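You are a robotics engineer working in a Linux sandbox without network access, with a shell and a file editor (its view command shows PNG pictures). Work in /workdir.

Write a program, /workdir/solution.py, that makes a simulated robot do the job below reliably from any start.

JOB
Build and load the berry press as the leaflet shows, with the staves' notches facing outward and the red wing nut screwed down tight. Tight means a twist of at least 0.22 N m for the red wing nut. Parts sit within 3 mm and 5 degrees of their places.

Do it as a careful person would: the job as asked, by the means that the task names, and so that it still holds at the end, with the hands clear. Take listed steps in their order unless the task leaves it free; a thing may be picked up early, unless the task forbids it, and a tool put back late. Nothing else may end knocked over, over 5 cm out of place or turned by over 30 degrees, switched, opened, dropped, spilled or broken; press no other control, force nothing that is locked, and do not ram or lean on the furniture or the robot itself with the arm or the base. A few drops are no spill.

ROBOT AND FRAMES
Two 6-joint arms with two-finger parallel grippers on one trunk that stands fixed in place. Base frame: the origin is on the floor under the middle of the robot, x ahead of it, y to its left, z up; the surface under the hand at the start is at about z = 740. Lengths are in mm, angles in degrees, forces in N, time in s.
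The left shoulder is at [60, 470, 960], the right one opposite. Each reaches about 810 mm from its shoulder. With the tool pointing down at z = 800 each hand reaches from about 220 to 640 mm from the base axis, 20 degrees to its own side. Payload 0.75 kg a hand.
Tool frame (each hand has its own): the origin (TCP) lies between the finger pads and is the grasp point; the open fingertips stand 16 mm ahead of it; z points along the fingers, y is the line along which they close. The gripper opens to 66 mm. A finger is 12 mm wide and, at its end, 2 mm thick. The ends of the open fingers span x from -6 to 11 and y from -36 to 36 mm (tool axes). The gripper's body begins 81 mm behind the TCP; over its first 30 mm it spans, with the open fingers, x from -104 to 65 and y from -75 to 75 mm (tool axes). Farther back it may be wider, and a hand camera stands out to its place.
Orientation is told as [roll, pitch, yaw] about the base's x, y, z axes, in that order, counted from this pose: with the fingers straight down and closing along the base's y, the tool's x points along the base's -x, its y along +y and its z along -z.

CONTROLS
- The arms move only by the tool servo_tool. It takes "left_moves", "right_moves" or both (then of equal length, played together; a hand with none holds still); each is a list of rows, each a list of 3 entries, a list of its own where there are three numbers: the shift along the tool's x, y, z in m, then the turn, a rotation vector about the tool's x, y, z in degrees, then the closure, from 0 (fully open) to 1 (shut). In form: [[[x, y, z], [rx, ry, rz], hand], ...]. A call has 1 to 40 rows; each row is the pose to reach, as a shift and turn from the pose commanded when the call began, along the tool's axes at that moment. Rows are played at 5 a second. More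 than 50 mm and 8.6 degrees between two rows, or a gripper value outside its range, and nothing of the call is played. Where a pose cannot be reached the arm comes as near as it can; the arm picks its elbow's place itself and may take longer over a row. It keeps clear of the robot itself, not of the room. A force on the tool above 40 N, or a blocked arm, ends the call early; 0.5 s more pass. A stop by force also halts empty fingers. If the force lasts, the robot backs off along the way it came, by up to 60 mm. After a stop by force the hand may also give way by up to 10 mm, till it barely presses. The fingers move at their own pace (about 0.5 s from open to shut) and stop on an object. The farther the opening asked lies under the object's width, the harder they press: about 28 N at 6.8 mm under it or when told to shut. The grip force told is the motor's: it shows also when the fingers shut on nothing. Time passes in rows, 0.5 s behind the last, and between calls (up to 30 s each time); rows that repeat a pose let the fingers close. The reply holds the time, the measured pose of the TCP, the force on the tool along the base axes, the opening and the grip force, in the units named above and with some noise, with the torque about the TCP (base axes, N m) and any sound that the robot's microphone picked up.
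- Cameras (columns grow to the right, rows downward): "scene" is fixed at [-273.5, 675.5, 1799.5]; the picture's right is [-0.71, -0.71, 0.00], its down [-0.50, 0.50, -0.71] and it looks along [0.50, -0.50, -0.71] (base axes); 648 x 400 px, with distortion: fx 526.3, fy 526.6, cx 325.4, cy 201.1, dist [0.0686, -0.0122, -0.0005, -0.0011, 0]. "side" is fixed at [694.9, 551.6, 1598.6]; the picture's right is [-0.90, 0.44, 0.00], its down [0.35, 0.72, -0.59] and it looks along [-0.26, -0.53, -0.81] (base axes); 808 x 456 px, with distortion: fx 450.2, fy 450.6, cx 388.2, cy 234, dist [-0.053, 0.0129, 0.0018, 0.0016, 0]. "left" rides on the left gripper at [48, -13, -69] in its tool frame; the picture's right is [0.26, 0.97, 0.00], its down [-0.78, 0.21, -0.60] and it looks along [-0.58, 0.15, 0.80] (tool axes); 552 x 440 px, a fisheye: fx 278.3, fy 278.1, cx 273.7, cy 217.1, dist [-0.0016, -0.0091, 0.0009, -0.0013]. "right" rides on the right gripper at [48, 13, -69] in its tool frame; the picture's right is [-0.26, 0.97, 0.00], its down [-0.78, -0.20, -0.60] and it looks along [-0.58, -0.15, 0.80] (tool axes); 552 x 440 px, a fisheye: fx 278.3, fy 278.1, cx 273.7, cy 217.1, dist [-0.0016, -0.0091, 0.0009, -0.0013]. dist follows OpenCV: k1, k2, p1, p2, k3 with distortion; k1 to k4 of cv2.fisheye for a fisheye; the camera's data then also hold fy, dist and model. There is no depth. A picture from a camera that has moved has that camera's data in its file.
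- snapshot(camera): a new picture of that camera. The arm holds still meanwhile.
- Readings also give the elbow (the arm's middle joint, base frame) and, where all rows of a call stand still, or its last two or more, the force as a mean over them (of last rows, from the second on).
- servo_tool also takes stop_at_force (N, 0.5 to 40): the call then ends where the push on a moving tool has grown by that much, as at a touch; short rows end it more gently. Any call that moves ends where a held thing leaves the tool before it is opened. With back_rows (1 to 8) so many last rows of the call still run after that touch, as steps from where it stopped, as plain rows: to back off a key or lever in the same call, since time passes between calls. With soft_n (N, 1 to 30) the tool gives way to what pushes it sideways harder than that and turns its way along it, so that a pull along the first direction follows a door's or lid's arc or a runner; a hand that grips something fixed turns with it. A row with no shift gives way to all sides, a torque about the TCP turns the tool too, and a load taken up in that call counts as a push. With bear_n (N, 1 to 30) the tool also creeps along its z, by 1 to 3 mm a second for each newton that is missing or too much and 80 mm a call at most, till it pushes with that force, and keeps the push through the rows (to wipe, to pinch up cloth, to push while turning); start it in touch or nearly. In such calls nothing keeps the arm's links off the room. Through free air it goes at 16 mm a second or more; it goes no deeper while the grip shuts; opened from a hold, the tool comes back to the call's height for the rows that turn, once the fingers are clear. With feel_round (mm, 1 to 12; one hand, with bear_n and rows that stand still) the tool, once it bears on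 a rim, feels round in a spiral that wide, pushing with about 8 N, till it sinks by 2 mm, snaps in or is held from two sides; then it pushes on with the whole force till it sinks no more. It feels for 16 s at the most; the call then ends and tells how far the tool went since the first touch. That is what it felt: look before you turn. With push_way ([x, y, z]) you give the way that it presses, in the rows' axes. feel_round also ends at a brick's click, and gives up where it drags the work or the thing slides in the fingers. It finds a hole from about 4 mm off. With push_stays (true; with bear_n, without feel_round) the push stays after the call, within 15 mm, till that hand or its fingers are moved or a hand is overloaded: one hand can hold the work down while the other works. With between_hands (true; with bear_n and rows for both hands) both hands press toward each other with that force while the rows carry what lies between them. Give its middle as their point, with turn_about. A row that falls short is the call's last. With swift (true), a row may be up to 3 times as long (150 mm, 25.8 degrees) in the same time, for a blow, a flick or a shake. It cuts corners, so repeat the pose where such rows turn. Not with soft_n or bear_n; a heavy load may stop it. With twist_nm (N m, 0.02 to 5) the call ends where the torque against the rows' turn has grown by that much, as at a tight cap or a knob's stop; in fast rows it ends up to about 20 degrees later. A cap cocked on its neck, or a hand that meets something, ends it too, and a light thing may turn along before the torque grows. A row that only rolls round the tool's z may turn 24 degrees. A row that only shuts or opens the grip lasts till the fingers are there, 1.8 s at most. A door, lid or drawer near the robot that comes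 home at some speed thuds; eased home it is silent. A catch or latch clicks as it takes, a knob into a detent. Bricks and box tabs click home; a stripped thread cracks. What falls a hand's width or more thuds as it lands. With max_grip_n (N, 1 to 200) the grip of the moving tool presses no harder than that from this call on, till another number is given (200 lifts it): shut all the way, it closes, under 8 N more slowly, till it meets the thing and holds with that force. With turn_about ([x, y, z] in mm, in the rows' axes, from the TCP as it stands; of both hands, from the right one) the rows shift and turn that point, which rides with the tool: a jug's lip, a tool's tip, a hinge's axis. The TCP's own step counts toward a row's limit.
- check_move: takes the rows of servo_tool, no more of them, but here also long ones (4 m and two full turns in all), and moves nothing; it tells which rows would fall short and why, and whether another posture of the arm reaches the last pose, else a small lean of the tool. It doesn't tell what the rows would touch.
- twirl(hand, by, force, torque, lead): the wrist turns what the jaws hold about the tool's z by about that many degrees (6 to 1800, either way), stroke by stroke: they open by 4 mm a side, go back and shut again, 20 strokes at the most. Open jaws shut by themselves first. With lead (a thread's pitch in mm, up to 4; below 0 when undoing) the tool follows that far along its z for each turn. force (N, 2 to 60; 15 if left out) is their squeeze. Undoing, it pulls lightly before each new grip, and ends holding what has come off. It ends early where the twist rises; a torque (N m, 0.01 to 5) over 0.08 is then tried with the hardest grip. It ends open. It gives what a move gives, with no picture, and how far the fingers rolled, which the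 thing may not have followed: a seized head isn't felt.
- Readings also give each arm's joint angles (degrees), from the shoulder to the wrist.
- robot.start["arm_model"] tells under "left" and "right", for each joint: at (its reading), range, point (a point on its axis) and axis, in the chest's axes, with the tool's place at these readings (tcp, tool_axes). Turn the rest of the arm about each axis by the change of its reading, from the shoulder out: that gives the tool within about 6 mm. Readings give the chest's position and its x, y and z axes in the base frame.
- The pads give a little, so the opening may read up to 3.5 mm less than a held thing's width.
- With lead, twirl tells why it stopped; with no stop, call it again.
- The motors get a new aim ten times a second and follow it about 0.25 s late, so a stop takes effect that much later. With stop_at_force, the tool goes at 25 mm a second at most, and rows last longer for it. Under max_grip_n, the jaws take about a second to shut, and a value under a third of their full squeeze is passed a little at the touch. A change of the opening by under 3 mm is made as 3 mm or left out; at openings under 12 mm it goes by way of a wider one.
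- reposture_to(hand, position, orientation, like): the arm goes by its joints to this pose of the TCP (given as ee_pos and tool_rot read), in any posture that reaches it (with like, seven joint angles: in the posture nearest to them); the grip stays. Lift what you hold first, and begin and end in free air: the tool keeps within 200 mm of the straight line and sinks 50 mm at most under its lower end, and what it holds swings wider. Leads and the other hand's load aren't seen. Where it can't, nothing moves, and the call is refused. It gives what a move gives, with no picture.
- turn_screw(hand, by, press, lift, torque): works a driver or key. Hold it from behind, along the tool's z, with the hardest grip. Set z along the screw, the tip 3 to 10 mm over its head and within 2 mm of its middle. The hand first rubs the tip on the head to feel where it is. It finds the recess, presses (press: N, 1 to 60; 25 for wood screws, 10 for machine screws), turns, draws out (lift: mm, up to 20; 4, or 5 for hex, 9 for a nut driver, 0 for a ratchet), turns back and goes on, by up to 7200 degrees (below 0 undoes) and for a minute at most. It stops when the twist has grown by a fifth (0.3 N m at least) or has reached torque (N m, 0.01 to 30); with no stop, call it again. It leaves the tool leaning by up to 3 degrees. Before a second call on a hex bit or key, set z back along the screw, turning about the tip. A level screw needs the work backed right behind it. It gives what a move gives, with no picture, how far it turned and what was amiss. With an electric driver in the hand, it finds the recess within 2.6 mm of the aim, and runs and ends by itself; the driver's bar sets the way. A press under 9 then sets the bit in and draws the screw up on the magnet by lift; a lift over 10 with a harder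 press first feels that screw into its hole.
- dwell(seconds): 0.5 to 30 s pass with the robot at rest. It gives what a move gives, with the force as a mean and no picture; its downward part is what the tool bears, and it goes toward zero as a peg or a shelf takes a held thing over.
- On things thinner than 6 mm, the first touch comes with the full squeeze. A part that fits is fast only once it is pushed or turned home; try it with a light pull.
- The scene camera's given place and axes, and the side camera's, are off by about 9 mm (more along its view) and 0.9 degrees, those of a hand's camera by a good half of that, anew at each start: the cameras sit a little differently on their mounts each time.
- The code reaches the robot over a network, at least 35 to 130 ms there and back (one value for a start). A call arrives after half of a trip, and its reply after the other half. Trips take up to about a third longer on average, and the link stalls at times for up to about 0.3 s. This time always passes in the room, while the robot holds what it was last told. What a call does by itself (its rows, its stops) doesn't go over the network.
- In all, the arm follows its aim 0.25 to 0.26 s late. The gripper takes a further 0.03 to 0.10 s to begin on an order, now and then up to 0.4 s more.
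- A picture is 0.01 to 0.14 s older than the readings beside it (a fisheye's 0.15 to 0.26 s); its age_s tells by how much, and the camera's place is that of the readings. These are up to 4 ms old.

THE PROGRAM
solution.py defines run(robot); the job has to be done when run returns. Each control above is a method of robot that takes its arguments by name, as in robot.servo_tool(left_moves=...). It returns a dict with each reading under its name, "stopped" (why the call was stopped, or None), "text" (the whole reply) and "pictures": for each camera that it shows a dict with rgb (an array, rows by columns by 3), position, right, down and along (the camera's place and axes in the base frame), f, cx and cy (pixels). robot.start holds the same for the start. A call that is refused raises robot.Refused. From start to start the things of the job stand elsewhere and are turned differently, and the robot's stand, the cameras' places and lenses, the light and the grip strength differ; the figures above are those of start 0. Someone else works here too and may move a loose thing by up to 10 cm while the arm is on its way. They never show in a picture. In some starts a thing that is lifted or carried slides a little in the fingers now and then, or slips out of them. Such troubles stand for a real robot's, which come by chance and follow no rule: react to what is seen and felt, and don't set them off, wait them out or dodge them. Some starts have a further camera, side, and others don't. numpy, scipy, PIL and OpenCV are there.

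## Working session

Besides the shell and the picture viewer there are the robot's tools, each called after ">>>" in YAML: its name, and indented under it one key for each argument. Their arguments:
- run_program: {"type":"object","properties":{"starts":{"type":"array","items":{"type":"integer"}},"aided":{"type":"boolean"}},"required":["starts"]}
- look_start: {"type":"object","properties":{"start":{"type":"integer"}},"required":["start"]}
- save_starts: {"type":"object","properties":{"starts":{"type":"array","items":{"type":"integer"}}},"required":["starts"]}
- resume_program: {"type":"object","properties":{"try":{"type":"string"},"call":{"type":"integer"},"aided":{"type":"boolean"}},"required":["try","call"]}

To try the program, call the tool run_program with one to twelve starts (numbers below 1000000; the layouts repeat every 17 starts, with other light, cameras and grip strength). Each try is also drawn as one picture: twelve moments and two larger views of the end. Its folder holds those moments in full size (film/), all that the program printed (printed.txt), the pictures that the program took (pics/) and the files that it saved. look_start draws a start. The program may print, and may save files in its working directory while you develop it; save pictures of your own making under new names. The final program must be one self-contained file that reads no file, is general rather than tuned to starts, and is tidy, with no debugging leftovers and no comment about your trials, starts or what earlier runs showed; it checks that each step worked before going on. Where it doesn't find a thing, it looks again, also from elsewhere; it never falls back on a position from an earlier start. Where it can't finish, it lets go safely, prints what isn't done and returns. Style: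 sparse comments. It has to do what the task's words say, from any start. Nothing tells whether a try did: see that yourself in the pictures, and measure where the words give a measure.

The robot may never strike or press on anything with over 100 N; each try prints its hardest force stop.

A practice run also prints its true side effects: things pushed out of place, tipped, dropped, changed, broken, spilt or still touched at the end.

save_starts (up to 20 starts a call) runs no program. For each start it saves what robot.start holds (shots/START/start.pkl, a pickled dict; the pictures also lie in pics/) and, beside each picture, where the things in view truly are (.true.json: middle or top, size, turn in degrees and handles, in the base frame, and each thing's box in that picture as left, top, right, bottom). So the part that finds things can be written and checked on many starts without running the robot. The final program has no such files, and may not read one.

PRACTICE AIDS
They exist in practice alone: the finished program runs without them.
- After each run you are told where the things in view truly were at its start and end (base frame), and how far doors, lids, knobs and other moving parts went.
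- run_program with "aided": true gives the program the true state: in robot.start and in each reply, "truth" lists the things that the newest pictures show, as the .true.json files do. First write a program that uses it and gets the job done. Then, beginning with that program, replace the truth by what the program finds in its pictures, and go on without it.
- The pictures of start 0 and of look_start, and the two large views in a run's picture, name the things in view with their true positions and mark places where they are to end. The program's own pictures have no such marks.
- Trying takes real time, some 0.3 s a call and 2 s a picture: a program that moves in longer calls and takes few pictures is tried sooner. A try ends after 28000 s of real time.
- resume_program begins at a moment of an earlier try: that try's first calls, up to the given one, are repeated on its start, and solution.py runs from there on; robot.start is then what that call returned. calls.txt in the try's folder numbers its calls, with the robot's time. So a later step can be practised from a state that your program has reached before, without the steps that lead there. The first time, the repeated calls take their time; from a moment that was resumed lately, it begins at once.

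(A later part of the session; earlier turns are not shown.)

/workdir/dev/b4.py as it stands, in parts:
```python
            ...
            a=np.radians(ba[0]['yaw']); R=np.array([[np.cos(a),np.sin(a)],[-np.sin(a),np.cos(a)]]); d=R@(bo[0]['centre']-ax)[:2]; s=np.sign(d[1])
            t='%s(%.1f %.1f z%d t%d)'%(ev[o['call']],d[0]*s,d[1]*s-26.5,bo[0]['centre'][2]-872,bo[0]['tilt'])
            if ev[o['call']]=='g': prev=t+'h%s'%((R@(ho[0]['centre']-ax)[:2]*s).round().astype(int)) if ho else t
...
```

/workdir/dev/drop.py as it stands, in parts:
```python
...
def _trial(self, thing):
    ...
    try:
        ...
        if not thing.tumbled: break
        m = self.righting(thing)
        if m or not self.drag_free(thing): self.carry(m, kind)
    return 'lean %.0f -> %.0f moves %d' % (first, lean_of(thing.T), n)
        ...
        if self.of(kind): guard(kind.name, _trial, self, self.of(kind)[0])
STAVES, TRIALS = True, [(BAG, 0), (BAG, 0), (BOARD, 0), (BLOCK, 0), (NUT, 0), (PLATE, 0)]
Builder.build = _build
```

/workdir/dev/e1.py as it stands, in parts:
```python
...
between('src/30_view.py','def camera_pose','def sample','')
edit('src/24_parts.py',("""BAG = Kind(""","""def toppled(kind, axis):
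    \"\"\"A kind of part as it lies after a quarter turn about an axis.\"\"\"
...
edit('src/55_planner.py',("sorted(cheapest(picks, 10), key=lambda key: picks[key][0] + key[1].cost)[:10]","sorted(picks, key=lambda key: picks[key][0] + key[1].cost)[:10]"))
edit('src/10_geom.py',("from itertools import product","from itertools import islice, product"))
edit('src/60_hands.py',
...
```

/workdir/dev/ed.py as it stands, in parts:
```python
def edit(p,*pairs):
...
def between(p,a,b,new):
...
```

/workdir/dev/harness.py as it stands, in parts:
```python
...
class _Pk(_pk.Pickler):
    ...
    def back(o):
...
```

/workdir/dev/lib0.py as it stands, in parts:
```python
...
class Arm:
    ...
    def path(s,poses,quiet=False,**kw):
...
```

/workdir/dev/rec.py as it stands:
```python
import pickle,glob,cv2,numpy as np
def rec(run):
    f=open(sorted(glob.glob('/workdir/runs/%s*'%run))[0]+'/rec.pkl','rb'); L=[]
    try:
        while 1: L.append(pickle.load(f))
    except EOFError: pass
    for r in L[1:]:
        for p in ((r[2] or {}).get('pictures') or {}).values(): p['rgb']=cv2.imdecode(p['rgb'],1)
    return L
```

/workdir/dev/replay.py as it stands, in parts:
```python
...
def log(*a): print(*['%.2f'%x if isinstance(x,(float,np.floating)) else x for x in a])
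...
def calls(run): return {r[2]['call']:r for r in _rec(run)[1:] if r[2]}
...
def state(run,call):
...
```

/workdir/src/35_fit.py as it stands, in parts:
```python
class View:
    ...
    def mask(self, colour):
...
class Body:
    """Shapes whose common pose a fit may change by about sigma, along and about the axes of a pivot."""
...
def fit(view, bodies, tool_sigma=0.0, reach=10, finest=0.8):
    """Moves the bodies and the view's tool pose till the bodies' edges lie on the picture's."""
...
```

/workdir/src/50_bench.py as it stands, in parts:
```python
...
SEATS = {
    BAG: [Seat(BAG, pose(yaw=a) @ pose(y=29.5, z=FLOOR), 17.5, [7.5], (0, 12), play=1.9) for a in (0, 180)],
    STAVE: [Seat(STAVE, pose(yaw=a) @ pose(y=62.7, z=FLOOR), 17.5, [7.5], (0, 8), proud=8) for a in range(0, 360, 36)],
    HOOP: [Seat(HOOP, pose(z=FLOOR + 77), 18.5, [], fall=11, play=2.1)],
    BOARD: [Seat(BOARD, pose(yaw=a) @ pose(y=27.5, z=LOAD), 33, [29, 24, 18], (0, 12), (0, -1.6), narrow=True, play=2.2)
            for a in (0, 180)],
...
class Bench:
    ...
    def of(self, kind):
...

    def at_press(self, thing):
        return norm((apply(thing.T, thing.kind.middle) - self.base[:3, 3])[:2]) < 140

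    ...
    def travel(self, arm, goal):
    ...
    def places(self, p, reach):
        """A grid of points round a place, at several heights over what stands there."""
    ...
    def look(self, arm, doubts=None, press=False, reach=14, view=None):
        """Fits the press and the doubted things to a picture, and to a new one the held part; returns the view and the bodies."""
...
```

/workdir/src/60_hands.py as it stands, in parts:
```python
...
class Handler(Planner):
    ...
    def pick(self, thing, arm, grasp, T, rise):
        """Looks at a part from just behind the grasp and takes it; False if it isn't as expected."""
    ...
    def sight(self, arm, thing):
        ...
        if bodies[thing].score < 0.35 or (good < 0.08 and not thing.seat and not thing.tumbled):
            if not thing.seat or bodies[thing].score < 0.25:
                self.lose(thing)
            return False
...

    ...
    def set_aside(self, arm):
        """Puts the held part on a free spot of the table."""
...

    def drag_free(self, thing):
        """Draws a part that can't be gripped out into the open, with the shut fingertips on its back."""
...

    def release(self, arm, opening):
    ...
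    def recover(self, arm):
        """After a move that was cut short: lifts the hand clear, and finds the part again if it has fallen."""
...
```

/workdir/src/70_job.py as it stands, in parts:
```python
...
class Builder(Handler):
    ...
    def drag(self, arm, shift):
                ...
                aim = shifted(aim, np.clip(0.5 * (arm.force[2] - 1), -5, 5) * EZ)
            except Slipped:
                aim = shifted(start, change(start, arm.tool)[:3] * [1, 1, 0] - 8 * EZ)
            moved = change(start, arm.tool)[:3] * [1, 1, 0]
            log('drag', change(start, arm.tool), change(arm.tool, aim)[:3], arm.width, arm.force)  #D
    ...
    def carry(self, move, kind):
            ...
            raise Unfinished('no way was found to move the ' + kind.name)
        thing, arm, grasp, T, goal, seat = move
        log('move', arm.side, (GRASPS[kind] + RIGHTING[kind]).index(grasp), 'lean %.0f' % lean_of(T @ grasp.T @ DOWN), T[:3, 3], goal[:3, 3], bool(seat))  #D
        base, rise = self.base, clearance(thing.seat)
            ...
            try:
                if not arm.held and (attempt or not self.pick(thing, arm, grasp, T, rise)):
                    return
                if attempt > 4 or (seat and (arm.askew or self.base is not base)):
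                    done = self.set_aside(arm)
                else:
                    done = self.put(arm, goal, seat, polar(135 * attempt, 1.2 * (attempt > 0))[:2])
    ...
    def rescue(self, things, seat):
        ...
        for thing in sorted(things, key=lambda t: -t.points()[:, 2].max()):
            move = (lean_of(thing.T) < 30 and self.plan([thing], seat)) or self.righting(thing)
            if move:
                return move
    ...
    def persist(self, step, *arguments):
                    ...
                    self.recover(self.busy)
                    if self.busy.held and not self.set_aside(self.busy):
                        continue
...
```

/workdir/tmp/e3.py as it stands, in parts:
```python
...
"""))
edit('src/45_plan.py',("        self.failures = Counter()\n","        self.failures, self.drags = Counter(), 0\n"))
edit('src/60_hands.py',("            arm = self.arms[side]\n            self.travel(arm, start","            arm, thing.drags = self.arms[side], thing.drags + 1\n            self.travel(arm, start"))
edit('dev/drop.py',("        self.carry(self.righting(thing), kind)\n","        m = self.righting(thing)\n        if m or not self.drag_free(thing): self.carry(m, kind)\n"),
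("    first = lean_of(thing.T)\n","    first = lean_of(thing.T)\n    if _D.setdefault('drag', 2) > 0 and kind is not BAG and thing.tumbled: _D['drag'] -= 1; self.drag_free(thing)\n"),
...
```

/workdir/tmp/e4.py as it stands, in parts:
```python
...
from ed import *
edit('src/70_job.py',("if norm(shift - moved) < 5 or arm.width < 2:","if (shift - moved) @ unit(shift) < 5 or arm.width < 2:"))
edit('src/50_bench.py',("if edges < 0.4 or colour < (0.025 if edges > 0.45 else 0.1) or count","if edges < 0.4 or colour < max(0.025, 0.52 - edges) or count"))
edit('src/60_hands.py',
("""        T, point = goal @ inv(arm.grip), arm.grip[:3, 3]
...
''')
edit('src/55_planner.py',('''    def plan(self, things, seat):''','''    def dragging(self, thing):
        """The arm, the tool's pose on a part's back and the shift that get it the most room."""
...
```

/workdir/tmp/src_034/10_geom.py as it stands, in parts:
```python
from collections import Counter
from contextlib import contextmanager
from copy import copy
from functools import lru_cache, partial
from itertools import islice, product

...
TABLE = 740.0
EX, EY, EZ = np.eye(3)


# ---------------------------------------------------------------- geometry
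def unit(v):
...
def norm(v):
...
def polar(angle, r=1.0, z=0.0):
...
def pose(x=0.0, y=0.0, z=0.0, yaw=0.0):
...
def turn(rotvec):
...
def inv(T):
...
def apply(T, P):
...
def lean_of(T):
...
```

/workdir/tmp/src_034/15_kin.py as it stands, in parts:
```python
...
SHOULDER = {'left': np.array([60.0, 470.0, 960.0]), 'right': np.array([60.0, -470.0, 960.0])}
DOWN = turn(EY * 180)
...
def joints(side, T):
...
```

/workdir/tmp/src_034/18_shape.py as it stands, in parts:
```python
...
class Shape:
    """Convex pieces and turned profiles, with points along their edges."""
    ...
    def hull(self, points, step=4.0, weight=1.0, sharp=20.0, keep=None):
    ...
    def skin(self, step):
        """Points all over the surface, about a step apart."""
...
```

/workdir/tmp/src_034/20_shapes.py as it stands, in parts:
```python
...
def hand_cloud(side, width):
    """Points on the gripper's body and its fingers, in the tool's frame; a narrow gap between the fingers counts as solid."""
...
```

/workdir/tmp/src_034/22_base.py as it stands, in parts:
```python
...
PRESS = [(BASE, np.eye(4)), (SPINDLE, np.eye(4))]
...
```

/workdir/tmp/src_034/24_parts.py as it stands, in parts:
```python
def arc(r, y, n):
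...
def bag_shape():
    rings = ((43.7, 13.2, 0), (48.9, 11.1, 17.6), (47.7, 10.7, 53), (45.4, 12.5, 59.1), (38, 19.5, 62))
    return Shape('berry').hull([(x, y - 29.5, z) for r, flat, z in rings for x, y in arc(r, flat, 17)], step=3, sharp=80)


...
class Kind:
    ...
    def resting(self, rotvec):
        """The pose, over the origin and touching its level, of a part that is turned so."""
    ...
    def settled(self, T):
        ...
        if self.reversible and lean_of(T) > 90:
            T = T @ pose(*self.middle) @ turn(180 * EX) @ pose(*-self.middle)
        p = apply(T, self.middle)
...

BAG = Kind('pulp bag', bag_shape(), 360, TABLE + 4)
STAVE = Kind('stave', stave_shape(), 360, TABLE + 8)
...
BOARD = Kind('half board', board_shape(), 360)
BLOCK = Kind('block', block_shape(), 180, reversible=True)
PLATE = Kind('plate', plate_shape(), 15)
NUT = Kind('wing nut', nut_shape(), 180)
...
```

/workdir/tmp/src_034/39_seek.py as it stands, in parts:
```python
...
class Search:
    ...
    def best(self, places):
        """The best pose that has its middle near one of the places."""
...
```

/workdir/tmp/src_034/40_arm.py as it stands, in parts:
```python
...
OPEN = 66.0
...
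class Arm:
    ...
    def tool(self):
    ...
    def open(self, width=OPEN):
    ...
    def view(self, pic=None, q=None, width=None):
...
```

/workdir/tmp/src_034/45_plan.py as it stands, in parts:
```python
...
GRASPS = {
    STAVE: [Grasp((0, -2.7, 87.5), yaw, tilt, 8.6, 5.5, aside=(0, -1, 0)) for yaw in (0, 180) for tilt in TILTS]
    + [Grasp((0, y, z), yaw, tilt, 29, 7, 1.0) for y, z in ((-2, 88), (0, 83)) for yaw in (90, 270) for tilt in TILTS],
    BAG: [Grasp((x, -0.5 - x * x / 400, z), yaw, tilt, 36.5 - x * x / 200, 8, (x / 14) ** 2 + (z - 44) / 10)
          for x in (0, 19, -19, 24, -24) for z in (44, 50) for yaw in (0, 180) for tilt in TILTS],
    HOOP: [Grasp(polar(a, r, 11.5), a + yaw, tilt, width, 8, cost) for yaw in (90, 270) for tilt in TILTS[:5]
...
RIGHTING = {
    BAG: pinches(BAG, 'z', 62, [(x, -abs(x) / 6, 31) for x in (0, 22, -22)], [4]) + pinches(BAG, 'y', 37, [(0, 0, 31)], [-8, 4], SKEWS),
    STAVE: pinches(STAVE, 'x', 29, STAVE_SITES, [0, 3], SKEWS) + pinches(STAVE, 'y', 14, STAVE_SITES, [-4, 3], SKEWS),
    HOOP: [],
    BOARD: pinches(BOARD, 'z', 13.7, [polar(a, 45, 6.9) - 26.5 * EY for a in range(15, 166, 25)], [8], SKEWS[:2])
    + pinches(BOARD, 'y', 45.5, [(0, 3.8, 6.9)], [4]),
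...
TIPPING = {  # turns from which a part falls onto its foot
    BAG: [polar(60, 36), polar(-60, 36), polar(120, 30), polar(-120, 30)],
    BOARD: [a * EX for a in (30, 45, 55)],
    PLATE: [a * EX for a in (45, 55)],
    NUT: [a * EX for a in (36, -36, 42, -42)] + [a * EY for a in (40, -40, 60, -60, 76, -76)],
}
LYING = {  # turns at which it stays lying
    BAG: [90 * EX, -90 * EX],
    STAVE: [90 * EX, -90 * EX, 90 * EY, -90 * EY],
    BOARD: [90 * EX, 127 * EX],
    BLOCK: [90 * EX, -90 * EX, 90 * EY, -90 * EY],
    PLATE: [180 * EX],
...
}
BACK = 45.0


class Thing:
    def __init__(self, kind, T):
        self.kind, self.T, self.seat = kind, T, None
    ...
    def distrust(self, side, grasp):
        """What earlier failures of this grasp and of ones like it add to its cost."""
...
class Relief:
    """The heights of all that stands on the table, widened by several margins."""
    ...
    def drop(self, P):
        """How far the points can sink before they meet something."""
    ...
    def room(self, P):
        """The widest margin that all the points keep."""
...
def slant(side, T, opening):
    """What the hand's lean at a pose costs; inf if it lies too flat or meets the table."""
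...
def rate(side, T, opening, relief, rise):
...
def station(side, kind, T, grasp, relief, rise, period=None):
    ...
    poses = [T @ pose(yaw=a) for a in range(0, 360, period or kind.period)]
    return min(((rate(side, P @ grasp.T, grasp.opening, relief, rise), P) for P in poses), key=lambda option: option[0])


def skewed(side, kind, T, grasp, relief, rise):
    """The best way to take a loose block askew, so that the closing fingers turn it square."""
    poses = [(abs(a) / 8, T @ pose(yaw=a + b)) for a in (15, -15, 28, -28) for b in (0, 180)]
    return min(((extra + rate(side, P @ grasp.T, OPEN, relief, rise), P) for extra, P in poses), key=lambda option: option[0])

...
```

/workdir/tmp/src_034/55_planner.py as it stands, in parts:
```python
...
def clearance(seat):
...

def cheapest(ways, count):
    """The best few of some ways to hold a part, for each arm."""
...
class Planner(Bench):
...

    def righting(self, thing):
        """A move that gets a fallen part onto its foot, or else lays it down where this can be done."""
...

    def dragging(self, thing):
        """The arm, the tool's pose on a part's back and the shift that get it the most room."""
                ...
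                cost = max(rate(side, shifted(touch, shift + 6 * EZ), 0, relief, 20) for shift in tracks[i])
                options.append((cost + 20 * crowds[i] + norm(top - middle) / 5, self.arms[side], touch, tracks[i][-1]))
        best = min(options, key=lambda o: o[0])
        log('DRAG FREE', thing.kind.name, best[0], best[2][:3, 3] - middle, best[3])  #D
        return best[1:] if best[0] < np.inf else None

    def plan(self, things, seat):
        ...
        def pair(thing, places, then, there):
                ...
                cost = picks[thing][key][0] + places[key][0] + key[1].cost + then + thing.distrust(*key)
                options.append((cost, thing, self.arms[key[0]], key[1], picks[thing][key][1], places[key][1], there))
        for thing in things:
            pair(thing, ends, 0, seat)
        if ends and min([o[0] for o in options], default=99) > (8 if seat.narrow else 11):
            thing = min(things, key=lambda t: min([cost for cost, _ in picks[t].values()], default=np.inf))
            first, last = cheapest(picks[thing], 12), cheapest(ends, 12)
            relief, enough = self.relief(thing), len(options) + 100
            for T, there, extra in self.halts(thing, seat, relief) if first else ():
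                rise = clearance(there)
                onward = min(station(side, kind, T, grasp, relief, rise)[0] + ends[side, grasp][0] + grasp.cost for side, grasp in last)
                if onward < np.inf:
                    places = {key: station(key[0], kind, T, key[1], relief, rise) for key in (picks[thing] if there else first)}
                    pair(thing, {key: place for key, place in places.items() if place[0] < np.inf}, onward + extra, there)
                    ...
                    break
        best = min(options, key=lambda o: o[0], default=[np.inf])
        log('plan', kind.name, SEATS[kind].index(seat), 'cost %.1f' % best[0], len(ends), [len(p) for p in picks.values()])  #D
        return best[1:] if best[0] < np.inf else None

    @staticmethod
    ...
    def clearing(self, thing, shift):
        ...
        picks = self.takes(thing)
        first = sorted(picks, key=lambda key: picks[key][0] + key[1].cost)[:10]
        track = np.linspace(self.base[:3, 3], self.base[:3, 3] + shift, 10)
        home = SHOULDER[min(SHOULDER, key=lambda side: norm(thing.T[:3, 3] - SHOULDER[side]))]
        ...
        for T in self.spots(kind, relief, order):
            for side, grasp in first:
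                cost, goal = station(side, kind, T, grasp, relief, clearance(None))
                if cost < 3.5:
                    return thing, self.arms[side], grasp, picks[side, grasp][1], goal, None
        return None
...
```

View /workdir/tmp/a.png

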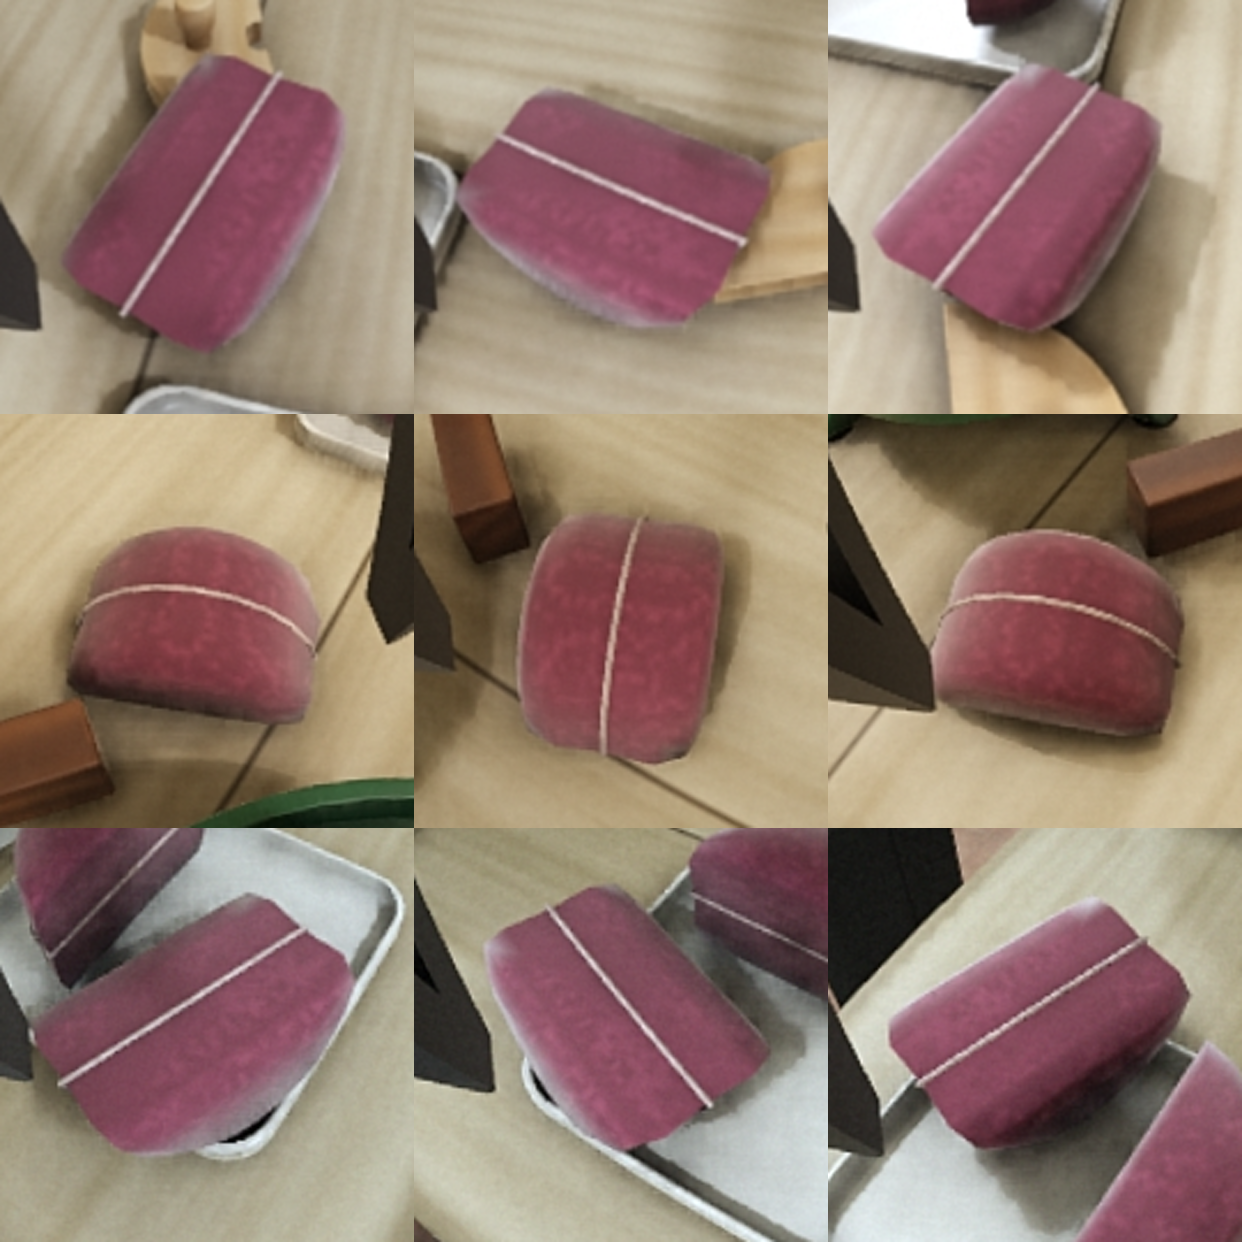

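```bash
cd /workdir/dev && cat > bagfit.py <<'E'
from replay import *
import re,io,contextlib
def shape(rings): return Shape('berry').hull([(x, y - 29.5, z) for r, flat, z in rings for x, y in arc(r, flat, 17)], step=3, sharp=80)
def sym(p):
    half=[(48.7-p[0],10.7+p[1],0),(48.7-p[2],10.7+p[3],p[4]),(48.7-p[5],10.7+p[6],p[7])]
    return shape(half+[(48.7,10.7,31)]+[(r,f,62-z) for r,f,z in half])
D=[]
def add(tag,b,T,sig,press):
    v=b.arm.view(); v.masks['berry']=v.mask('pale berry' if press else 'glossy berry')
    others=[Body(t.kind.parts,t.T,seen=0) for t in b.things if norm(t.T[:3,3]-T[:3,3])>25 and norm(t.T[:3,3]-T[:3,3])<130]+[Body(PRESS,b.base,seen=0)]
    piv=pose(*apply(T,BAG.middle)); body=Body(BAG.shape,T,sig,pivot=piv); fit(v,[body]+others,0,16)
    if body.score>0.45 and body.count>40: D.append((tag,v,body.T,sig,others))
for run,c in (('033_start114',764),('032_start105',793),('033_start112',656),('033_start109',565),('032_start101',889),('032_start103',780)):
    C=calls(run); S=[n for n in sorted(C) if n<=c and C[n][0]=='snapshot']
    nxt=min(n for n in sorted(C) if n>c and C[n][0]=='snapshot') if any(n>c and C[n][0]=='snapshot' for n in C) else None
    if nxt is None: continue
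    tt=[t for t in state(run,nxt).of(BAG) if t.tumbled]
    if not tt: continue
    for n in S[-5:]:
        b=state(run,n); b.things=[t for t in b.things]; add('lying',b,tt[0].T,(5,5,5,3,3,5),False)
for run in ('034_start80','034_start81','034_start85','034_start87','034_start89'):
    for l in open('/workdir/runs/%s/log.txt'%run):
        m=re.match(r'\[(\d+) \d+\] (sight|PLACED) pulp',l)
        if m:
            b=state(run,int(m[1])); t=min(b.of(BAG),key=lambda t:norm(t.T[:3,3]-b.arm.tool[:3,3]))
            add(m[2],b,t.T,(4,4,1,1,1,4),bool(t.seat))
print(Counter(d[0] for d in D))
def ev(s):
    R={}
    for tag,v,T,sig,others in D:
        body=Body(s,T,sig,pivot=pose(*apply(T,BAG.middle))); fit(v,[body]+others,0,4); R.setdefault(tag,[]).append(body.score)
    return {k:round(float(np.mean(x)),3) for k,x in R.items()}
print('old',ev(BAG.shape))
p=np.array([10.7,8.8,3.3,1.8,2.9,1,0,9.]); best=ev(sym(p)); print('sym',best)
for step in (1.5,0.8):
  for _ in range(2):
    for i in range(8):
        for s in (step,-step):
            q=p.copy(); q[i]+=s*(1.5 if i==7 else 1)
            if q.min()<0 or q[4]<0.5: continue
            e=ev(sym(q))
            if sum(e.values())>sum(best.values()): p,best=q,e; break
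    print(p,best,flush=True)
E
timeout 560 python3 bagfit.py
```

```text
Counter({'sight': 17, 'lying': 15, 'PLACED': 13})
old {'lying': 0.745, 'sight': 0.769, 'PLACED': 0.791}
sym {'lying': 0.746, 'sight': 0.784, 'PLACED': 0.802}
[9.2 7.3 4.8 1.8 1.4 1.  0.  9. ] {'lying': 0.781, 'sight': 0.782, 'PLACED': 0.807}
[7.7 8.8 4.8 1.8 1.4 1.  0.  9. ] {'lying': 0.787, 'sight': 0.782, 'PLACED': 0.807}
[6.9 9.6 4.8 1.8 1.4 1.  0.  9. ] {'lying': 0.793, 'sight': 0.782, 'PLACED': 0.807}
[6.9 9.6 4.8 1.8 1.4 1.  0.  9. ] {'lying': 0.793, 'sight': 0.782, 'PLACED': 0.807}
```

```bash
cd /workdir && python3 - <<'E'
import sys; sys.path.insert(0,'dev')
from ed import *
edit('src/10_geom.py',("from collections import Counter\n","from collections import Counter, namedtuple\n"),("islice, product","islice, permutations, product"))
edit('src/24_parts.py',
("""    rings = ((43.7, 13.2, 0), (48.9, 11.1, 17.6), (47.7, 10.7, 53), (45.4, 12.5, 59.1), (38, 19.5, 62))
    return Shape('berry').hull([(x, y - 29.5, z) for r, flat, z in rings for x, y in arc(r, flat, 17)], step=3, sharp=80)
""","""    half = ((48.7, 10.7, 0), (47.7, 10.7, 22), (43.9, 12.5, 29.6), (41.8, 20.3, 31))
    rings = half + tuple((r, flat, -z) for r, flat, z in half[1:])
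    return Shape('berry').hull([(x, y - 29.5, z + 31) for r, flat, z in rings for x, y in arc(r, flat, 17)], step=3, sharp=80)
"""),
("turn(180 * EX) @ pose(*-self.middle)","turn(180 * EY) @ pose(*-self.middle)"),
("bag_shape(), 360, TABLE + 4)","bag_shape(), 360, TABLE + 4, reversible=True)"))
edit('src/45_plan.py',
("    BAG: [polar(60, 36), polar(-60, 36), polar(120, 30), polar(-120, 30)],\n",""),
("    BAG: [90 * EX, -90 * EX],\n",""),
("BACK = 45.0\n","""BACK = 45.0

# A part is taken at `start` and set down at `goal`; `relay` is the pose and grasp at which the other hand takes it over.
Move = namedtuple('Move', 'thing arm grasp start goal seat relay', defaults=[None, None])
"""))
between('src/55_planner.py','    def righting(self, thing):','    def dragging(self','''    def lifts(self, thing, side, relief):
        """For each grasp by which an arm can lift a fallen part: the cost, and the part's pose that it goes by."""
        twins = [thing.T @ pose(yaw=a) for a in range(0, 360, max(thing.kind.period, 30))]
        ways = {g: min(((rate(side, T @ g.entry, g.opening, relief, clearance(None)), T) for T in twins), key=first)
                for g in GRASPS[thing.kind] + RIGHTING[thing.kind]}
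        return {g: (cost + g.cost + thing.distrust(side, g), T) for g, (cost, T) in ways.items() if cost < np.inf}

    def righting(self, thing):
        """A move that gets a fallen part onto its foot, or else lays it down where this can be done."""
        kind, relief, options = thing.kind, self.relief(thing), []
        feet = [(kind.resting(way), 0) for way in (0 * EX, 180 * EX)[:1 + kind.reversible]]
        feet += [(kind.resting(way), 1 + norm(way) / 30) for way in TIPPING.get(kind, [])]
        lying = [(kind.resting(way), None) for way in LYING.get(kind, [])]
        for side in SHOULDER:
            lifts, order = self.lifts(thing, side, relief), partial(handiness, SHOULDER[side], thing.T[:3, 3])
            finishes = {g: g.cost + min(slant(side, pose(z=TABLE) @ rest @ g.T, g.opening) + extra for rest, extra in feet)
                        for g in RIGHTING[kind] if lifts}
            for rest, extra in feet + lying:
                bare, enough = pose(z=TABLE) @ rest, len(options) + 100
                usable = least({g: cost + slant(side, bare @ g.T, g.opening) for g, (cost, _) in lifts.items()}, 10)
                onward = least({g: cost + slant(side, bare @ g.entry, g.opening) for g, cost in finishes.items() if extra is None}, 12)
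                for goal in islice(self.spots(kind, relief, order, rest=rest), 400 if usable and (onward or extra is not None) else 0):
                    ends = {g: lifts[g][0] + rate(side, goal @ g.T, g.opening, relief, clearance(None)) for g in usable}
                    then = extra
                    if onward and min(ends.values()) < np.inf:
                        then = 4 + min(finishes[g] + rate(side, goal @ g.entry, g.opening, relief, clearance(None)) for g in onward)
                    options += [(ends[g] + then, Move(thing, self.arms[side], g, lifts[g][1], goal)) for g in least(ends, 10)]
                    if sum(cost < np.inf for cost, _ in options) > enough:
                        break
        log('RIGHT', kind.name, 'cost %.1f' % min([np.inf] + [o[0] for o in options]), len(options))  #D
        return choose(options)

    def passing(self, thing):
        """A move in which one hand lifts a fallen part and holds it out for the other to take by its top."""
        kind, relief, options = thing.kind, self.relief(thing), []
        for side, other in permutations(SHOULDER):
            lifts = self.lifts(thing, side, relief)
            for hold in least({g: cost for g, (cost, _) in lifts.items()}, 6):
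                hand = cKDTree(apply(hold.T, hand_cloud(side, hold.opening)))
                gaps = {g: hand.query(apply(g.entry, hand_cloud(other, g.opening)[::2]), distance_upper_bound=30)[0].min() for g in GRASPS[kind]}
                fits = {g: g.cost + 60 / min(room, 30) + thing.distrust(other, g) for g, room in gaps.items() if room > 10}
                for grasp in least(fits, 5):
                    for T in meetings(kind, side, hold, grasp):
                        cost = rate(side, T @ hold.T, hold.opening, relief, 40) + rate(other, T @ grasp.T, grasp.opening, relief, 40)
                        move = Move(thing, self.arms[side], hold, lifts[hold][1], lifts[hold][1], None, (T, grasp))
                        options += [(cost + lifts[hold][0] + fits[grasp] + T[2, 3] / 70, move)] * int(cost < np.inf)
        for cost, move in sorted(options, key=first)[:60]:
            T, grasp = move.relay
            hands = [(side, T @ g.T, g.opening) for side, g in zip(sorted(SHOULDER, key=move.arm.side.__ne__), (move.grasp, grasp))]
            if relief.room(apply(T, kind.shape.skin(4))) >= 12 and all(unhindered(*pair) for pair in permutations(hands)):
                log('PASS', 'cost %.1f' % cost, len(options), T[:3, 3], [round(lean_of(h[1] @ DOWN)) for h in hands])  #D
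                return move
        return None

''')
edit('src/55_planner.py',
('''def cheapest(ways, count):''','''def least(prices, count):
    return sorted((key for key in prices if prices[key] < np.inf), key=prices.get)[:count]


def choose(options):
    """The cheapest of some pairs of cost and move, if any of them can be made."""
    cost, move = min(options, key=first, default=(np.inf, None))
    return move if cost < np.inf else None


def meetings(kind, side, hold, grasp):
    """Poses of a part between the arms at which the hand that holds it and the one that takes it lean alike."""
    up, across = -unit(hold.T[:3, 2] + grasp.T[:3, 2]), unit(hold.T[:3, 2] - grasp.T[:3, 2])
    frame = np.eye(4)
    frame[:3, :3] = across, np.cross(up, across), up
    for x, y, z, aslant in product((330, 410, 490), (-70, 0, 70), (860, 930, 1000), (-25, 0, 25)):
        yield pose(x, y, z, aslant - 90 * np.sign(SHOULDER[side][1])) @ frame @ pose(*-kind.middle)


def unhindered(mover, waiter):
    """Whether one hand, drawn back from its pose, can rise past the other; each is a side, a pose and an opening."""
    (side, T, opening), (other, still, width) = mover, waiter
    return Relief(apply(still, hand_cloud(other, width))).room(apply(T @ pose(z=-BACK), hand_cloud(side, OPEN))) >= 12


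def cheapest(ways, count):'''),
("                options.append((cost + 20 * crowds[i] + norm(top - middle) / 5, self.arms[side], touch, tracks[i][-1]))\n        best = min(options, key=lambda o: o[0])\n        log('DRAG FREE', thing.kind.name, best[0], best[2][:3, 3] - middle, best[3])  #D\n        return best[1:] if best[0] < np.inf else None\n",
 "                options.append((cost + 20 * crowds[i] + norm(top - middle) / 5, (self.arms[side], touch, tracks[i][-1])))\n        log('DRAG FREE', thing.kind.name, min(o[0] for o in options))  #D\n        return choose(options)\n"),
("options.append((cost, thing, self.arms[key[0]], key[1], picks[thing][key][1], places[key][1], there))","options.append((cost, Move(thing, self.arms[key[0]], key[1], picks[thing][key][1], places[key][1], there)))"),
("if ends and min([o[0] for o in options], default=99) >","if ends and min(map(first, options), default=99) >"),
("first, last = cheapest(picks[thing], 12), cheapest(ends, 12)","early, late = cheapest(picks[thing], 12), cheapest(ends, 12)"),
("self.halts(thing, seat, relief) if first else ()","self.halts(thing, seat, relief) if early else ()"),
("for side, grasp in last)","for side, grasp in late)"),
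("if there else first)}","if there else early)}"),
("""        best = min(options, key=lambda o: o[0], default=[np.inf])
        log('plan', kind.name, SEATS[kind].index(seat), 'cost %.1f' % best[0], len(ends), [len(p) for p in picks.values()])  #D
        return best[1:] if best[0] < np.inf else None
""","""        log('plan', kind.name, SEATS[kind].index(seat), 'cost %.1f' % min(map(first, options), default=np.inf), len(ends), [len(p) for p in picks.values()])  #D
        return choose(options)
"""),
("        first = sorted(picks, key=lambda key: picks[key][0] + key[1].cost)[:10]\n","        ways = least({key: cost + key[1].cost for key, (cost, _) in picks.items()}, 10)\n"),
("            for side, grasp in first:\n","            for side, grasp in ways:\n"),
("return thing, self.arms[side], grasp, picks[side, grasp][1], goal, None","return Move(thing, self.arms[side], grasp, picks[side, grasp][1], goal)"),
("    (side, T, opening), (other, still, width)","    (side, T, _), (other, still, width)"),
)
edit('src/45_plan.py',("key=lambda option: option[0])\n\n\ndef skewed","key=first)\n\n\ndef skewed"),("for extra, P in poses), key=lambda option: option[0])","for extra, P in poses), key=first)"))
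edit('src/10_geom.py',("from itertools import islice, permutations, product\n","from itertools import islice, permutations, product\nfrom operator import itemgetter\n"),("EX, EY, EZ = np.eye(3)\n","EX, EY, EZ = np.eye(3)\nfirst = itemgetter(0)\n"))
edit('src/60_hands.py',
("            if not thing.seat or bodies[thing].score < 0.25:\n","            if (not thing.seat or bodies[thing].score < 0.25) and not self.holder():\n"),
('''    def drag_free(self, thing):''','''    def hand_over(self, giver, meeting, grasp):
        """Holds a part out for the other hand to take; the hand that is left empty draws back."""
        thing, taker = giver.held, next(arm for arm in self.arms.values() if arm is not giver)
        self.travel(giver, meeting @ inv(giver.grip))
        self.look(giver)
        thing.T, self.busy = giver.tool @ giver.grip, taker
        if any(self.pick(thing, taker, grasp, thing.T, 0) for _ in range(2)):
            self.busy = giver
            self.release(giver, giver.grasp.opening)

    def drag_free(self, thing):'''))
edit('src/50_bench.py',("    def at_press(self, thing):","    def holder(self):\n        return next((arm for arm in self.arms.values() if arm.held), None)\n\n    def at_press(self, thing):"))
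edit('src/70_job.py',
("        thing, arm, grasp, T, goal, seat = move\n","        thing, arm, grasp, T, goal, seat, relay = move\n"),
("""                if not arm.held and (attempt or not self.pick(thing, arm, grasp, T, rise)):
                    return
                if attempt > 4 or (seat and (arm.askew or self.base is not base)):
                    done = self.set_aside(arm)
""","""                if not self.holder() and (attempt or not self.pick(thing, arm, grasp, T, rise)):
                    return
                if relay and not attempt:
                    self.hand_over(arm, *relay)
                if attempt > 4 or not arm.held or (seat and (arm.askew or self.base is not base)):
                    done = self.set_aside(self.holder())
"""),
("""            except Slipped:
                self.recover(arm)
            thing.failures""","""            except Slipped:
                self.recover(self.busy)
            thing.failures"""),
("or self.righting(thing)\n","or self.righting(thing) or self.passing(thing)\n"),
("if self.busy.held and not self.set_aside(self.busy):","if self.holder() and not self.set_aside(self.holder()):"))
E
grep -n "first" src/*.py | grep -v '"""\|#' | cut -c1-140; python3 build.py && python3 dev/names.py
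```

```text
src/10_geom.py:17:first = itemgetter(0)
src/45_plan.py:190:    return min(((rate(side, P @ grasp.T, grasp.opening, relief, rise), P) for P in poses), key=first)
src/45_plan.py:196:    return min(((extra + rate(side, P @ grasp.T, OPEN, relief, rise), P) for extra, P in poses), key=first)
src/55_planner.py:21:    cost, move = min(options, key=first, default=(np.inf, None))
src/55_planner.py:85:        ways = {g: min(((rate(side, T @ g.entry, g.opening, relief, clearance(None)), T) for T in twins), key=first)
src/55_planner.py:128:        for cost, move in sorted(options, key=first)[:60]:
src/55_planner.py:171:        if ends and min(map(first, options), default=99) > (8 if seat.narrow else 11):
2577 lines
undefined ['.__dict__', '.passed']
unused ['persistent_id', 'persistent_load', 'reducer_override']
```

```bash
cd /workdir/dev && cat > t1.py <<'E'
from replay import *
for run,c in (('033_start114',764),('032_start105',793),('033_start112',656),('033_start109',565),('032_start101',889),('032_start103',780),('032_start100',714),('032_start106',871)):
    C=calls(run); nx=[n for n in sorted(C) if n>c and C[n][0]=='snapshot']
    if nx:
        b=state(run,nx[0]); tt=[t for t in b.of(BAG) if t.tumbled]
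    else:
        print(run,'no state'); continue
    if not tt: print(run,'none'); continue
    t=tt[0]; t0=time.time(); m=b.righting(t); t1=time.time(); p=b.passing(t)
    print(run,'%.1f %.1f'%(t1-t0,time.time()-t1),bool(m),p and (p.arm.side,p.grasp.width,'lean %.0f'%lean_of(p.start@p.grasp.T@DOWN),GRASPS[BAG].index(p.relay[1]),joints(p.arm.side,p.relay[0]@p.grasp.T).round()))
E
python3 t1.py
```

```text
RIGHT pulp bag cost inf 0
PASS cost 22.9 796 [468.1 -15.6 844.6] [45, 45]
033_start114 2.5 5.9 False ('right', 62, 'lean 8', 98, array([34., 49., 64., 49., 50., 52.]))
032_start105 no state
RIGHT pulp bag cost inf 0
033_start112 0.1 0.1 False None
RIGHT pulp bag cost inf 0
PASS cost 24.6 821 [506.2 -15.9 838.9] [53, 53]
033_start109 0.1 5.7 False ('right', 62, 'lean 23', 5, array([ 34.,  42.,  80.,  68.,  46., 138.]))
032_start101 no state
032_start103 no state
032_start100 no state
032_start106 no state
```

```bash
cd /workdir && python3 - <<'E'
import sys; sys.path.insert(0,'dev')
from ed import *
edit('src/45_plan.py',("for x in (0, 22, -22)], [4]) +","for x in (0, 22, -22)], [-5, 4]) +"))
edit('dev/drop.py',("m = self.righting(thing)\n","m = self.righting(thing) or self.passing(thing)\n"),
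("STAVES, TRIALS = True, [(BAG, 0), (BAG, 0), (BOARD, 0), (BLOCK, 0), (NUT, 0), (PLATE, 0)]","STAVES, TRIALS = False, [(BAG, 0)] * 4"))
E
python3 build.py dev/drop.py && cd dev && python3 t1.py | grep -v "no state"
```

```text
2638 lines
RIGHT pulp bag cost inf 0
PASS cost 22.9 796 [468.1 -15.6 844.6] [45, 45]
033_start114 3.0 6.5 False ('right', 62, 'lean 8', 98, array([34., 49., 64., 49., 50., 52.]))
RIGHT pulp bag cost inf 0
PASS cost 25.7 849 [511.6  55.6 843. ] [50, 50]
033_start112 0.2 5.9 False ('right', 62, 'lean 18', 9, array([ 40.,  50.,  61.,  54.,  46., -35.]))
RIGHT pulp bag cost inf 0
PASS cost 24.6 860 [506.2 -15.9 838.9] [53, 53]
033_start109 0.2 6.3 False ('right', 62, 'lean 23', 5, array([ 34.,  42.,  80.,  68.,  46., 138.]))
```

>>> run_program:
  starts: [114,109,112,105]
  aided: true

```text
start 114: the program ran to its end; ended at 499 s after 264 calls; force stops 2, the hardest at 47 N; side effects: none; picture: runs/035_start114/film.png
truly, at the start (base frame, mm): press base middle [397.0, 32.0, 848.0], turned -86.0 degrees; oak stave middle [498.0, 373.0, 795.0], turned -81.0 degrees; oak stave middle [505.0, 330.0, 795.0], turned -81.0 degrees; oak stave middle [511.0, 286.0, 795.0], turned -81.0 degrees; oak stave middle [518.0, 242.0, 795.0], turned -81.0 degrees; oak stave middle [525.0, 199.0, 795.0], turned -81.0 degrees; oak stave middle [558.0, 382.0, 795.0], turned -81.0 degrees; oak stave middle [564.0, 338.0, 795.0], turned -81.0 degrees; oak stave middle [571.0, 295.0, 795.0], turned -81.0 degrees; oak stave middle [577.0, 251.0, 795.0], turned -81.0 degrees; oak stave middle [584.0, 208.0, 795.0], turned -81.0 degrees; green hoop middle [337.0, 300.0, 748.0], turned -106.0 degrees; pulp bag middle [355.0, -167.0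, 775.0], turned -91.0 degrees; half board middle [242.0, -337.0, 760.0], turned -81.0 degrees; press block middle [229.0, -29.0, 758.0], turned 172.0 degrees; pulp bag middle [285.0, -166.0, 775.0], turned 89.0 degrees
truly, at the end (base frame, mm): press base middle [397.0, 32.0, 848.0], turned -86.0 degrees; oak stave middle [498.0, 373.0, 795.0], turned -81.0 degrees; oak stave middle [505.0, 330.0, 795.0], turned -81.0 degrees; oak stave middle [511.0, 286.0, 795.0], turned -81.0 degrees; oak stave middle [518.0, 242.0, 795.0], turned -81.0 degrees; oak stave middle [525.0, 199.0, 795.0], turned -81.0 degrees; oak stave middle [558.0, 382.0, 795.0], turned -81.0 degrees; oak stave middle [564.0, 338.0, 795.0], turned -81.0 degrees; oak stave middle [571.0, 295.0, 795.0], turned -81.0 degrees; oak stave middle [577.0, 251.0, 795.0], turned -81.0 degrees; oak stave middle [584.0, 208.0, 795.0], turned -81.0 degrees; green hoop middle [337.0, 301.0, 748.0], turned -106.0 degrees; pulp bag middle [298.0, 124.0, 771.0], turned -136.0 degrees; half board middle [242.0, -337.0, 760.0], turned -81.0 degrees; press block middle [229.0, -29.0, 758.0], turned 172.0 degrees; pulp bag middle [437.0, -274.0, 771.0], turned -90.0 degrees
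pulp  lean 81 -> 0 moves 1; pulp  lean 1 -> 1 moves 0; pulp  lean 89 -> 0 moves 1; pulp  lean 89 -> 0 moves 3; Not done: seating the pulp bag, seating the stave, seating the hoop, seating the half board, seating the block, seating the plate, seating the wing nut, tightening the wing nut

start 109: the program ran to its end; ended at 551 s after 284 calls; force stops 0; side effects: none; picture: runs/035_start109/film.png
truly, at the start (base frame, mm): press base middle [329.0, -51.0, 848.0], turned -78.0 degrees; oak stave middle [448.0, 342.0, 795.0], turned -92.0 degrees; oak stave middle [446.0, 298.0, 795.0], turned -92.0 degrees; oak stave middle [445.0, 254.0, 795.0], turned -92.0 degrees; oak stave middle [443.0, 210.0, 795.0], turned -92.0 degrees; oak stave middle [441.0, 166.0, 795.0], turned -92.0 degrees; oak stave middle [508.0, 339.0, 795.0], turned -92.0 degrees; oak stave middle [506.0, 295.0, 795.0], turned -92.0 degrees; oak stave middle [505.0, 251.0, 795.0], turned -92.0 degrees; oak stave middle [503.0, 207.0, 795.0], turned -92.0 degrees; oak stave middle [501.0, 163.0, 795.0], turned -92.0 degrees; green hoop middle [252.0, 192.0, 748.0], turned -77.0 degrees; pulp bag middle [294.0, -299.0, 775.0], turned -107.0 degrees; half board middle [421.0, -509.0, 760.0], turned -7.0 degrees; press block middle [531.0, -9.0, 758.0], turned 172.0 degrees; pulp bag middle [227.0, -279.0, 775.0], turned 73.0 degrees
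truly, at the end (base frame, mm): press base middle [329.0, -51.0, 848.0], turned -78.0 degrees; oak stave middle [405.0, 406.0, 747.0], turned 96.0 degrees; oak stave middle [447.0, 298.0, 795.0], turned -93.0 degrees; oak stave middle [446.0, 254.0, 795.0], turned -93.0 degrees; oak stave middle [444.0, 210.0, 795.0], turned -93.0 degrees; oak stave middle [442.0, 166.0, 795.0], turned -94.0 degrees; oak stave middle [558.0, 313.0, 760.0], turned -100.0 degrees; oak stave middle [507.0, 291.0, 795.0], turned -96.0 degrees; oak stave middle [505.0, 251.0, 795.0], turned -92.0 degrees; oak stave middle [503.0, 207.0, 795.0], turned -92.0 degrees; oak stave middle [501.0, 163.0, 795.0], turned -93.0 degrees; green hoop middle [252.0, 192.0, 748.0], turned -77.0 degrees; pulp bag middle [464.0, -333.0, 771.0], turned 91.0 degrees; half board middle [421.0, -509.0, 760.0], turned -7.0 degrees; press block middle [531.0, -9.0, 758.0], turned 172.0 degrees; pulp bag middle [405.0, -198.0, 771.0], turned 91.0 degrees
pulp  lean 89 -> 0 moves 1; pulp  lean 85 -> 0 moves 1; pulp  lean 71 -> 0 moves 1; pulp  lean 89 -> 0 moves 1; Not done: seating the pulp bag, seating the stave, seating the hoop, seating the half board, seating the block, seating the plate, seating the wing nut, tightening the wing nut

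start 112: the program ran to its end; ended at 462 s after 254 calls; force stops 0; side effects: none; picture: runs/035_start112/film.png
truly, at the start (base frame, mm): press base middle [415.0, -19.0, 848.0], turned -96.0 degrees; oak stave middle [541.0, 371.0, 795.0], turned -110.0 degrees; oak stave middle [526.0, 329.0, 795.0], turned -110.0 degrees; oak stave middle [511.0, 288.0, 795.0], turned -110.0 degrees; oak stave middle [497.0, 247.0, 795.0], turned -110.0 degrees; oak stave middle [482.0, 205.0, 795.0], turned -110.0 degrees; oak stave middle [598.0, 351.0, 795.0], turned -110.0 degrees; oak stave middle [583.0, 309.0, 795.0], turned -110.0 degrees; oak stave middle [568.0, 268.0, 795.0], turned -110.0 degrees; oak stave middle [553.0, 226.0, 795.0], turned -110.0 degrees; oak stave middle [538.0, 185.0, 795.0], turned -110.0 degrees; green hoop middle [361.0, 201.0, 748.0], turned -89.0 degrees; pulp bag middle [404.0, -219.0, 775.0], turned -92.0 degrees; half board middle [505.0, -501.0, 760.0], turned 159.0 degrees; press block middle [628.0, -226.0, 758.0], turned -2.0 degrees; pulp bag middle [334.0, -216.0, 775.0], turned 88.0 degrees
truly, at the end (base frame, mm): press base middle [415.0, -19.0, 848.0], turned -96.0 degrees; oak stave middle [541.0, 371.0, 795.0], turned -110.0 degrees; oak stave middle [526.0, 329.0, 795.0], turned -110.0 degrees; oak stave middle [511.0, 288.0, 795.0], turned -110.0 degrees; oak stave middle [497.0, 247.0, 795.0], turned -110.0 degrees; oak stave middle [482.0, 205.0, 795.0], turned -110.0 degrees; oak stave middle [598.0, 351.0, 795.0], turned -110.0 degrees; oak stave middle [583.0, 309.0, 795.0], turned -110.0 degrees; oak stave middle [568.0, 268.0, 795.0], turned -110.0 degrees; oak stave middle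 [553.0, 226.0, 795.0], turned -110.0 degrees; oak stave middle [538.0, 185.0, 795.0], turned -110.0 degrees; green hoop middle [361.0, 201.0, 748.0], turned -89.0 degrees; pulp bag middle [388.0, 194.0, 771.0], turned -89.0 degrees; half board middle [505.0, -501.0, 760.0], turned 159.0 degrees; press block middle [628.0, -226.0, 758.0], turned -1.0 degrees; pulp bag middle [309.0, -104.0, 771.0], turned -43.0 degrees
pulp  lean 88 -> 0 moves 1; pulp  lean 1 -> 1 moves 0; pulp  lean 88 -> 0 moves 1; pulp  lean 90 -> 0 moves 1; Not done: seating the pulp bag, seating the stave, seating the hoop, seating the half board, seating the block, seating the plate, seating the wing nut, tightening the wing nut

start 105: the program ran to its end; ended at 333 s after 184 calls; force stops 0; side effects: none; picture: runs/035_start105/film.png
truly, at the start (base frame, mm): press base middle [378.0, -57.0, 848.0], turned -89.0 degrees; oak stave middle [531.0, 282.0, 795.0], turned -90.0 degrees; oak stave middle [531.0, 238.0, 795.0], turned -90.0 degrees; oak stave middle [531.0, 194.0, 795.0], turned -90.0 degrees; oak stave middle [531.0, 150.0, 795.0], turned -90.0 degrees; oak stave middle [531.0, 106.0, 795.0], turned -90.0 degrees; oak stave middle [591.0, 282.0, 795.0], turned -90.0 degrees; oak stave middle [591.0, 238.0, 795.0], turned -90.0 degrees; oak stave middle [591.0, 194.0, 795.0], turned -90.0 degrees; oak stave middle [591.0, 150.0, 795.0], turned -90.0 degrees; oak stave middle [591.0, 106.0, 795.0], turned -90.0 degrees; green hoop middle [372.0, 237.0, 748.0], turned -99.0 degrees; pulp bag middle [423.0, -265.0, 775.0], turned -85.0 degrees; half board middle [264.0, -538.0, 760.0], turned 87.0 degrees; press block middle [590.0, -11.0, 758.0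], turned 23.0 degrees; pulp bag middle [353.0, -271.0, 775.0], turned 95.0 degrees
truly, at the end (base frame, mm): press base middle [378.0, -57.0, 848.0], turned -89.0 degrees; oak stave middle [531.0, 282.0, 795.0], turned -90.0 degrees; oak stave middle [531.0, 238.0, 795.0], turned -90.0 degrees; oak stave middle [531.0, 194.0, 795.0], turned -90.0 degrees; oak stave middle [531.0, 150.0, 795.0], turned -90.0 degrees; oak stave middle [531.0, 106.0, 795.0], turned -90.0 degrees; oak stave middle [591.0, 282.0, 795.0], turned -90.0 degrees; oak stave middle [591.0, 238.0, 795.0], turned -90.0 degrees; oak stave middle [591.0, 194.0, 795.0], turned -90.0 degrees; oak stave middle [591.0, 150.0, 795.0], turned -90.0 degrees; oak stave middle [591.0, 106.0, 795.0], turned -90.0 degrees; green hoop middle [372.0, 237.0, 748.0], turned -99.0 degrees; pulp bag middle [461.0, -306.0, 785.0], turned -90.0 degrees; half board middle [264.0, -538.0, 760.0], turned 87.0 degrees; press block middle [590.0, -11.0, 758.0], turned 23.0 degrees; pulp bag middle [276.0, 99.0, 771.0], turned -1.0 degrees
pulp  lean 2 -> 2 moves 0; pulp  lean 0 -> 0 moves 0; pulp  lean 85 -> 0 moves 1; pulp  lean 0 -> 0 moves 0; Not done: seating the pulp bag, seating the stave, seating the hoop, seating the half board, seating the block, seating the plate, seating the wing nut, tightening the wing nut
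```

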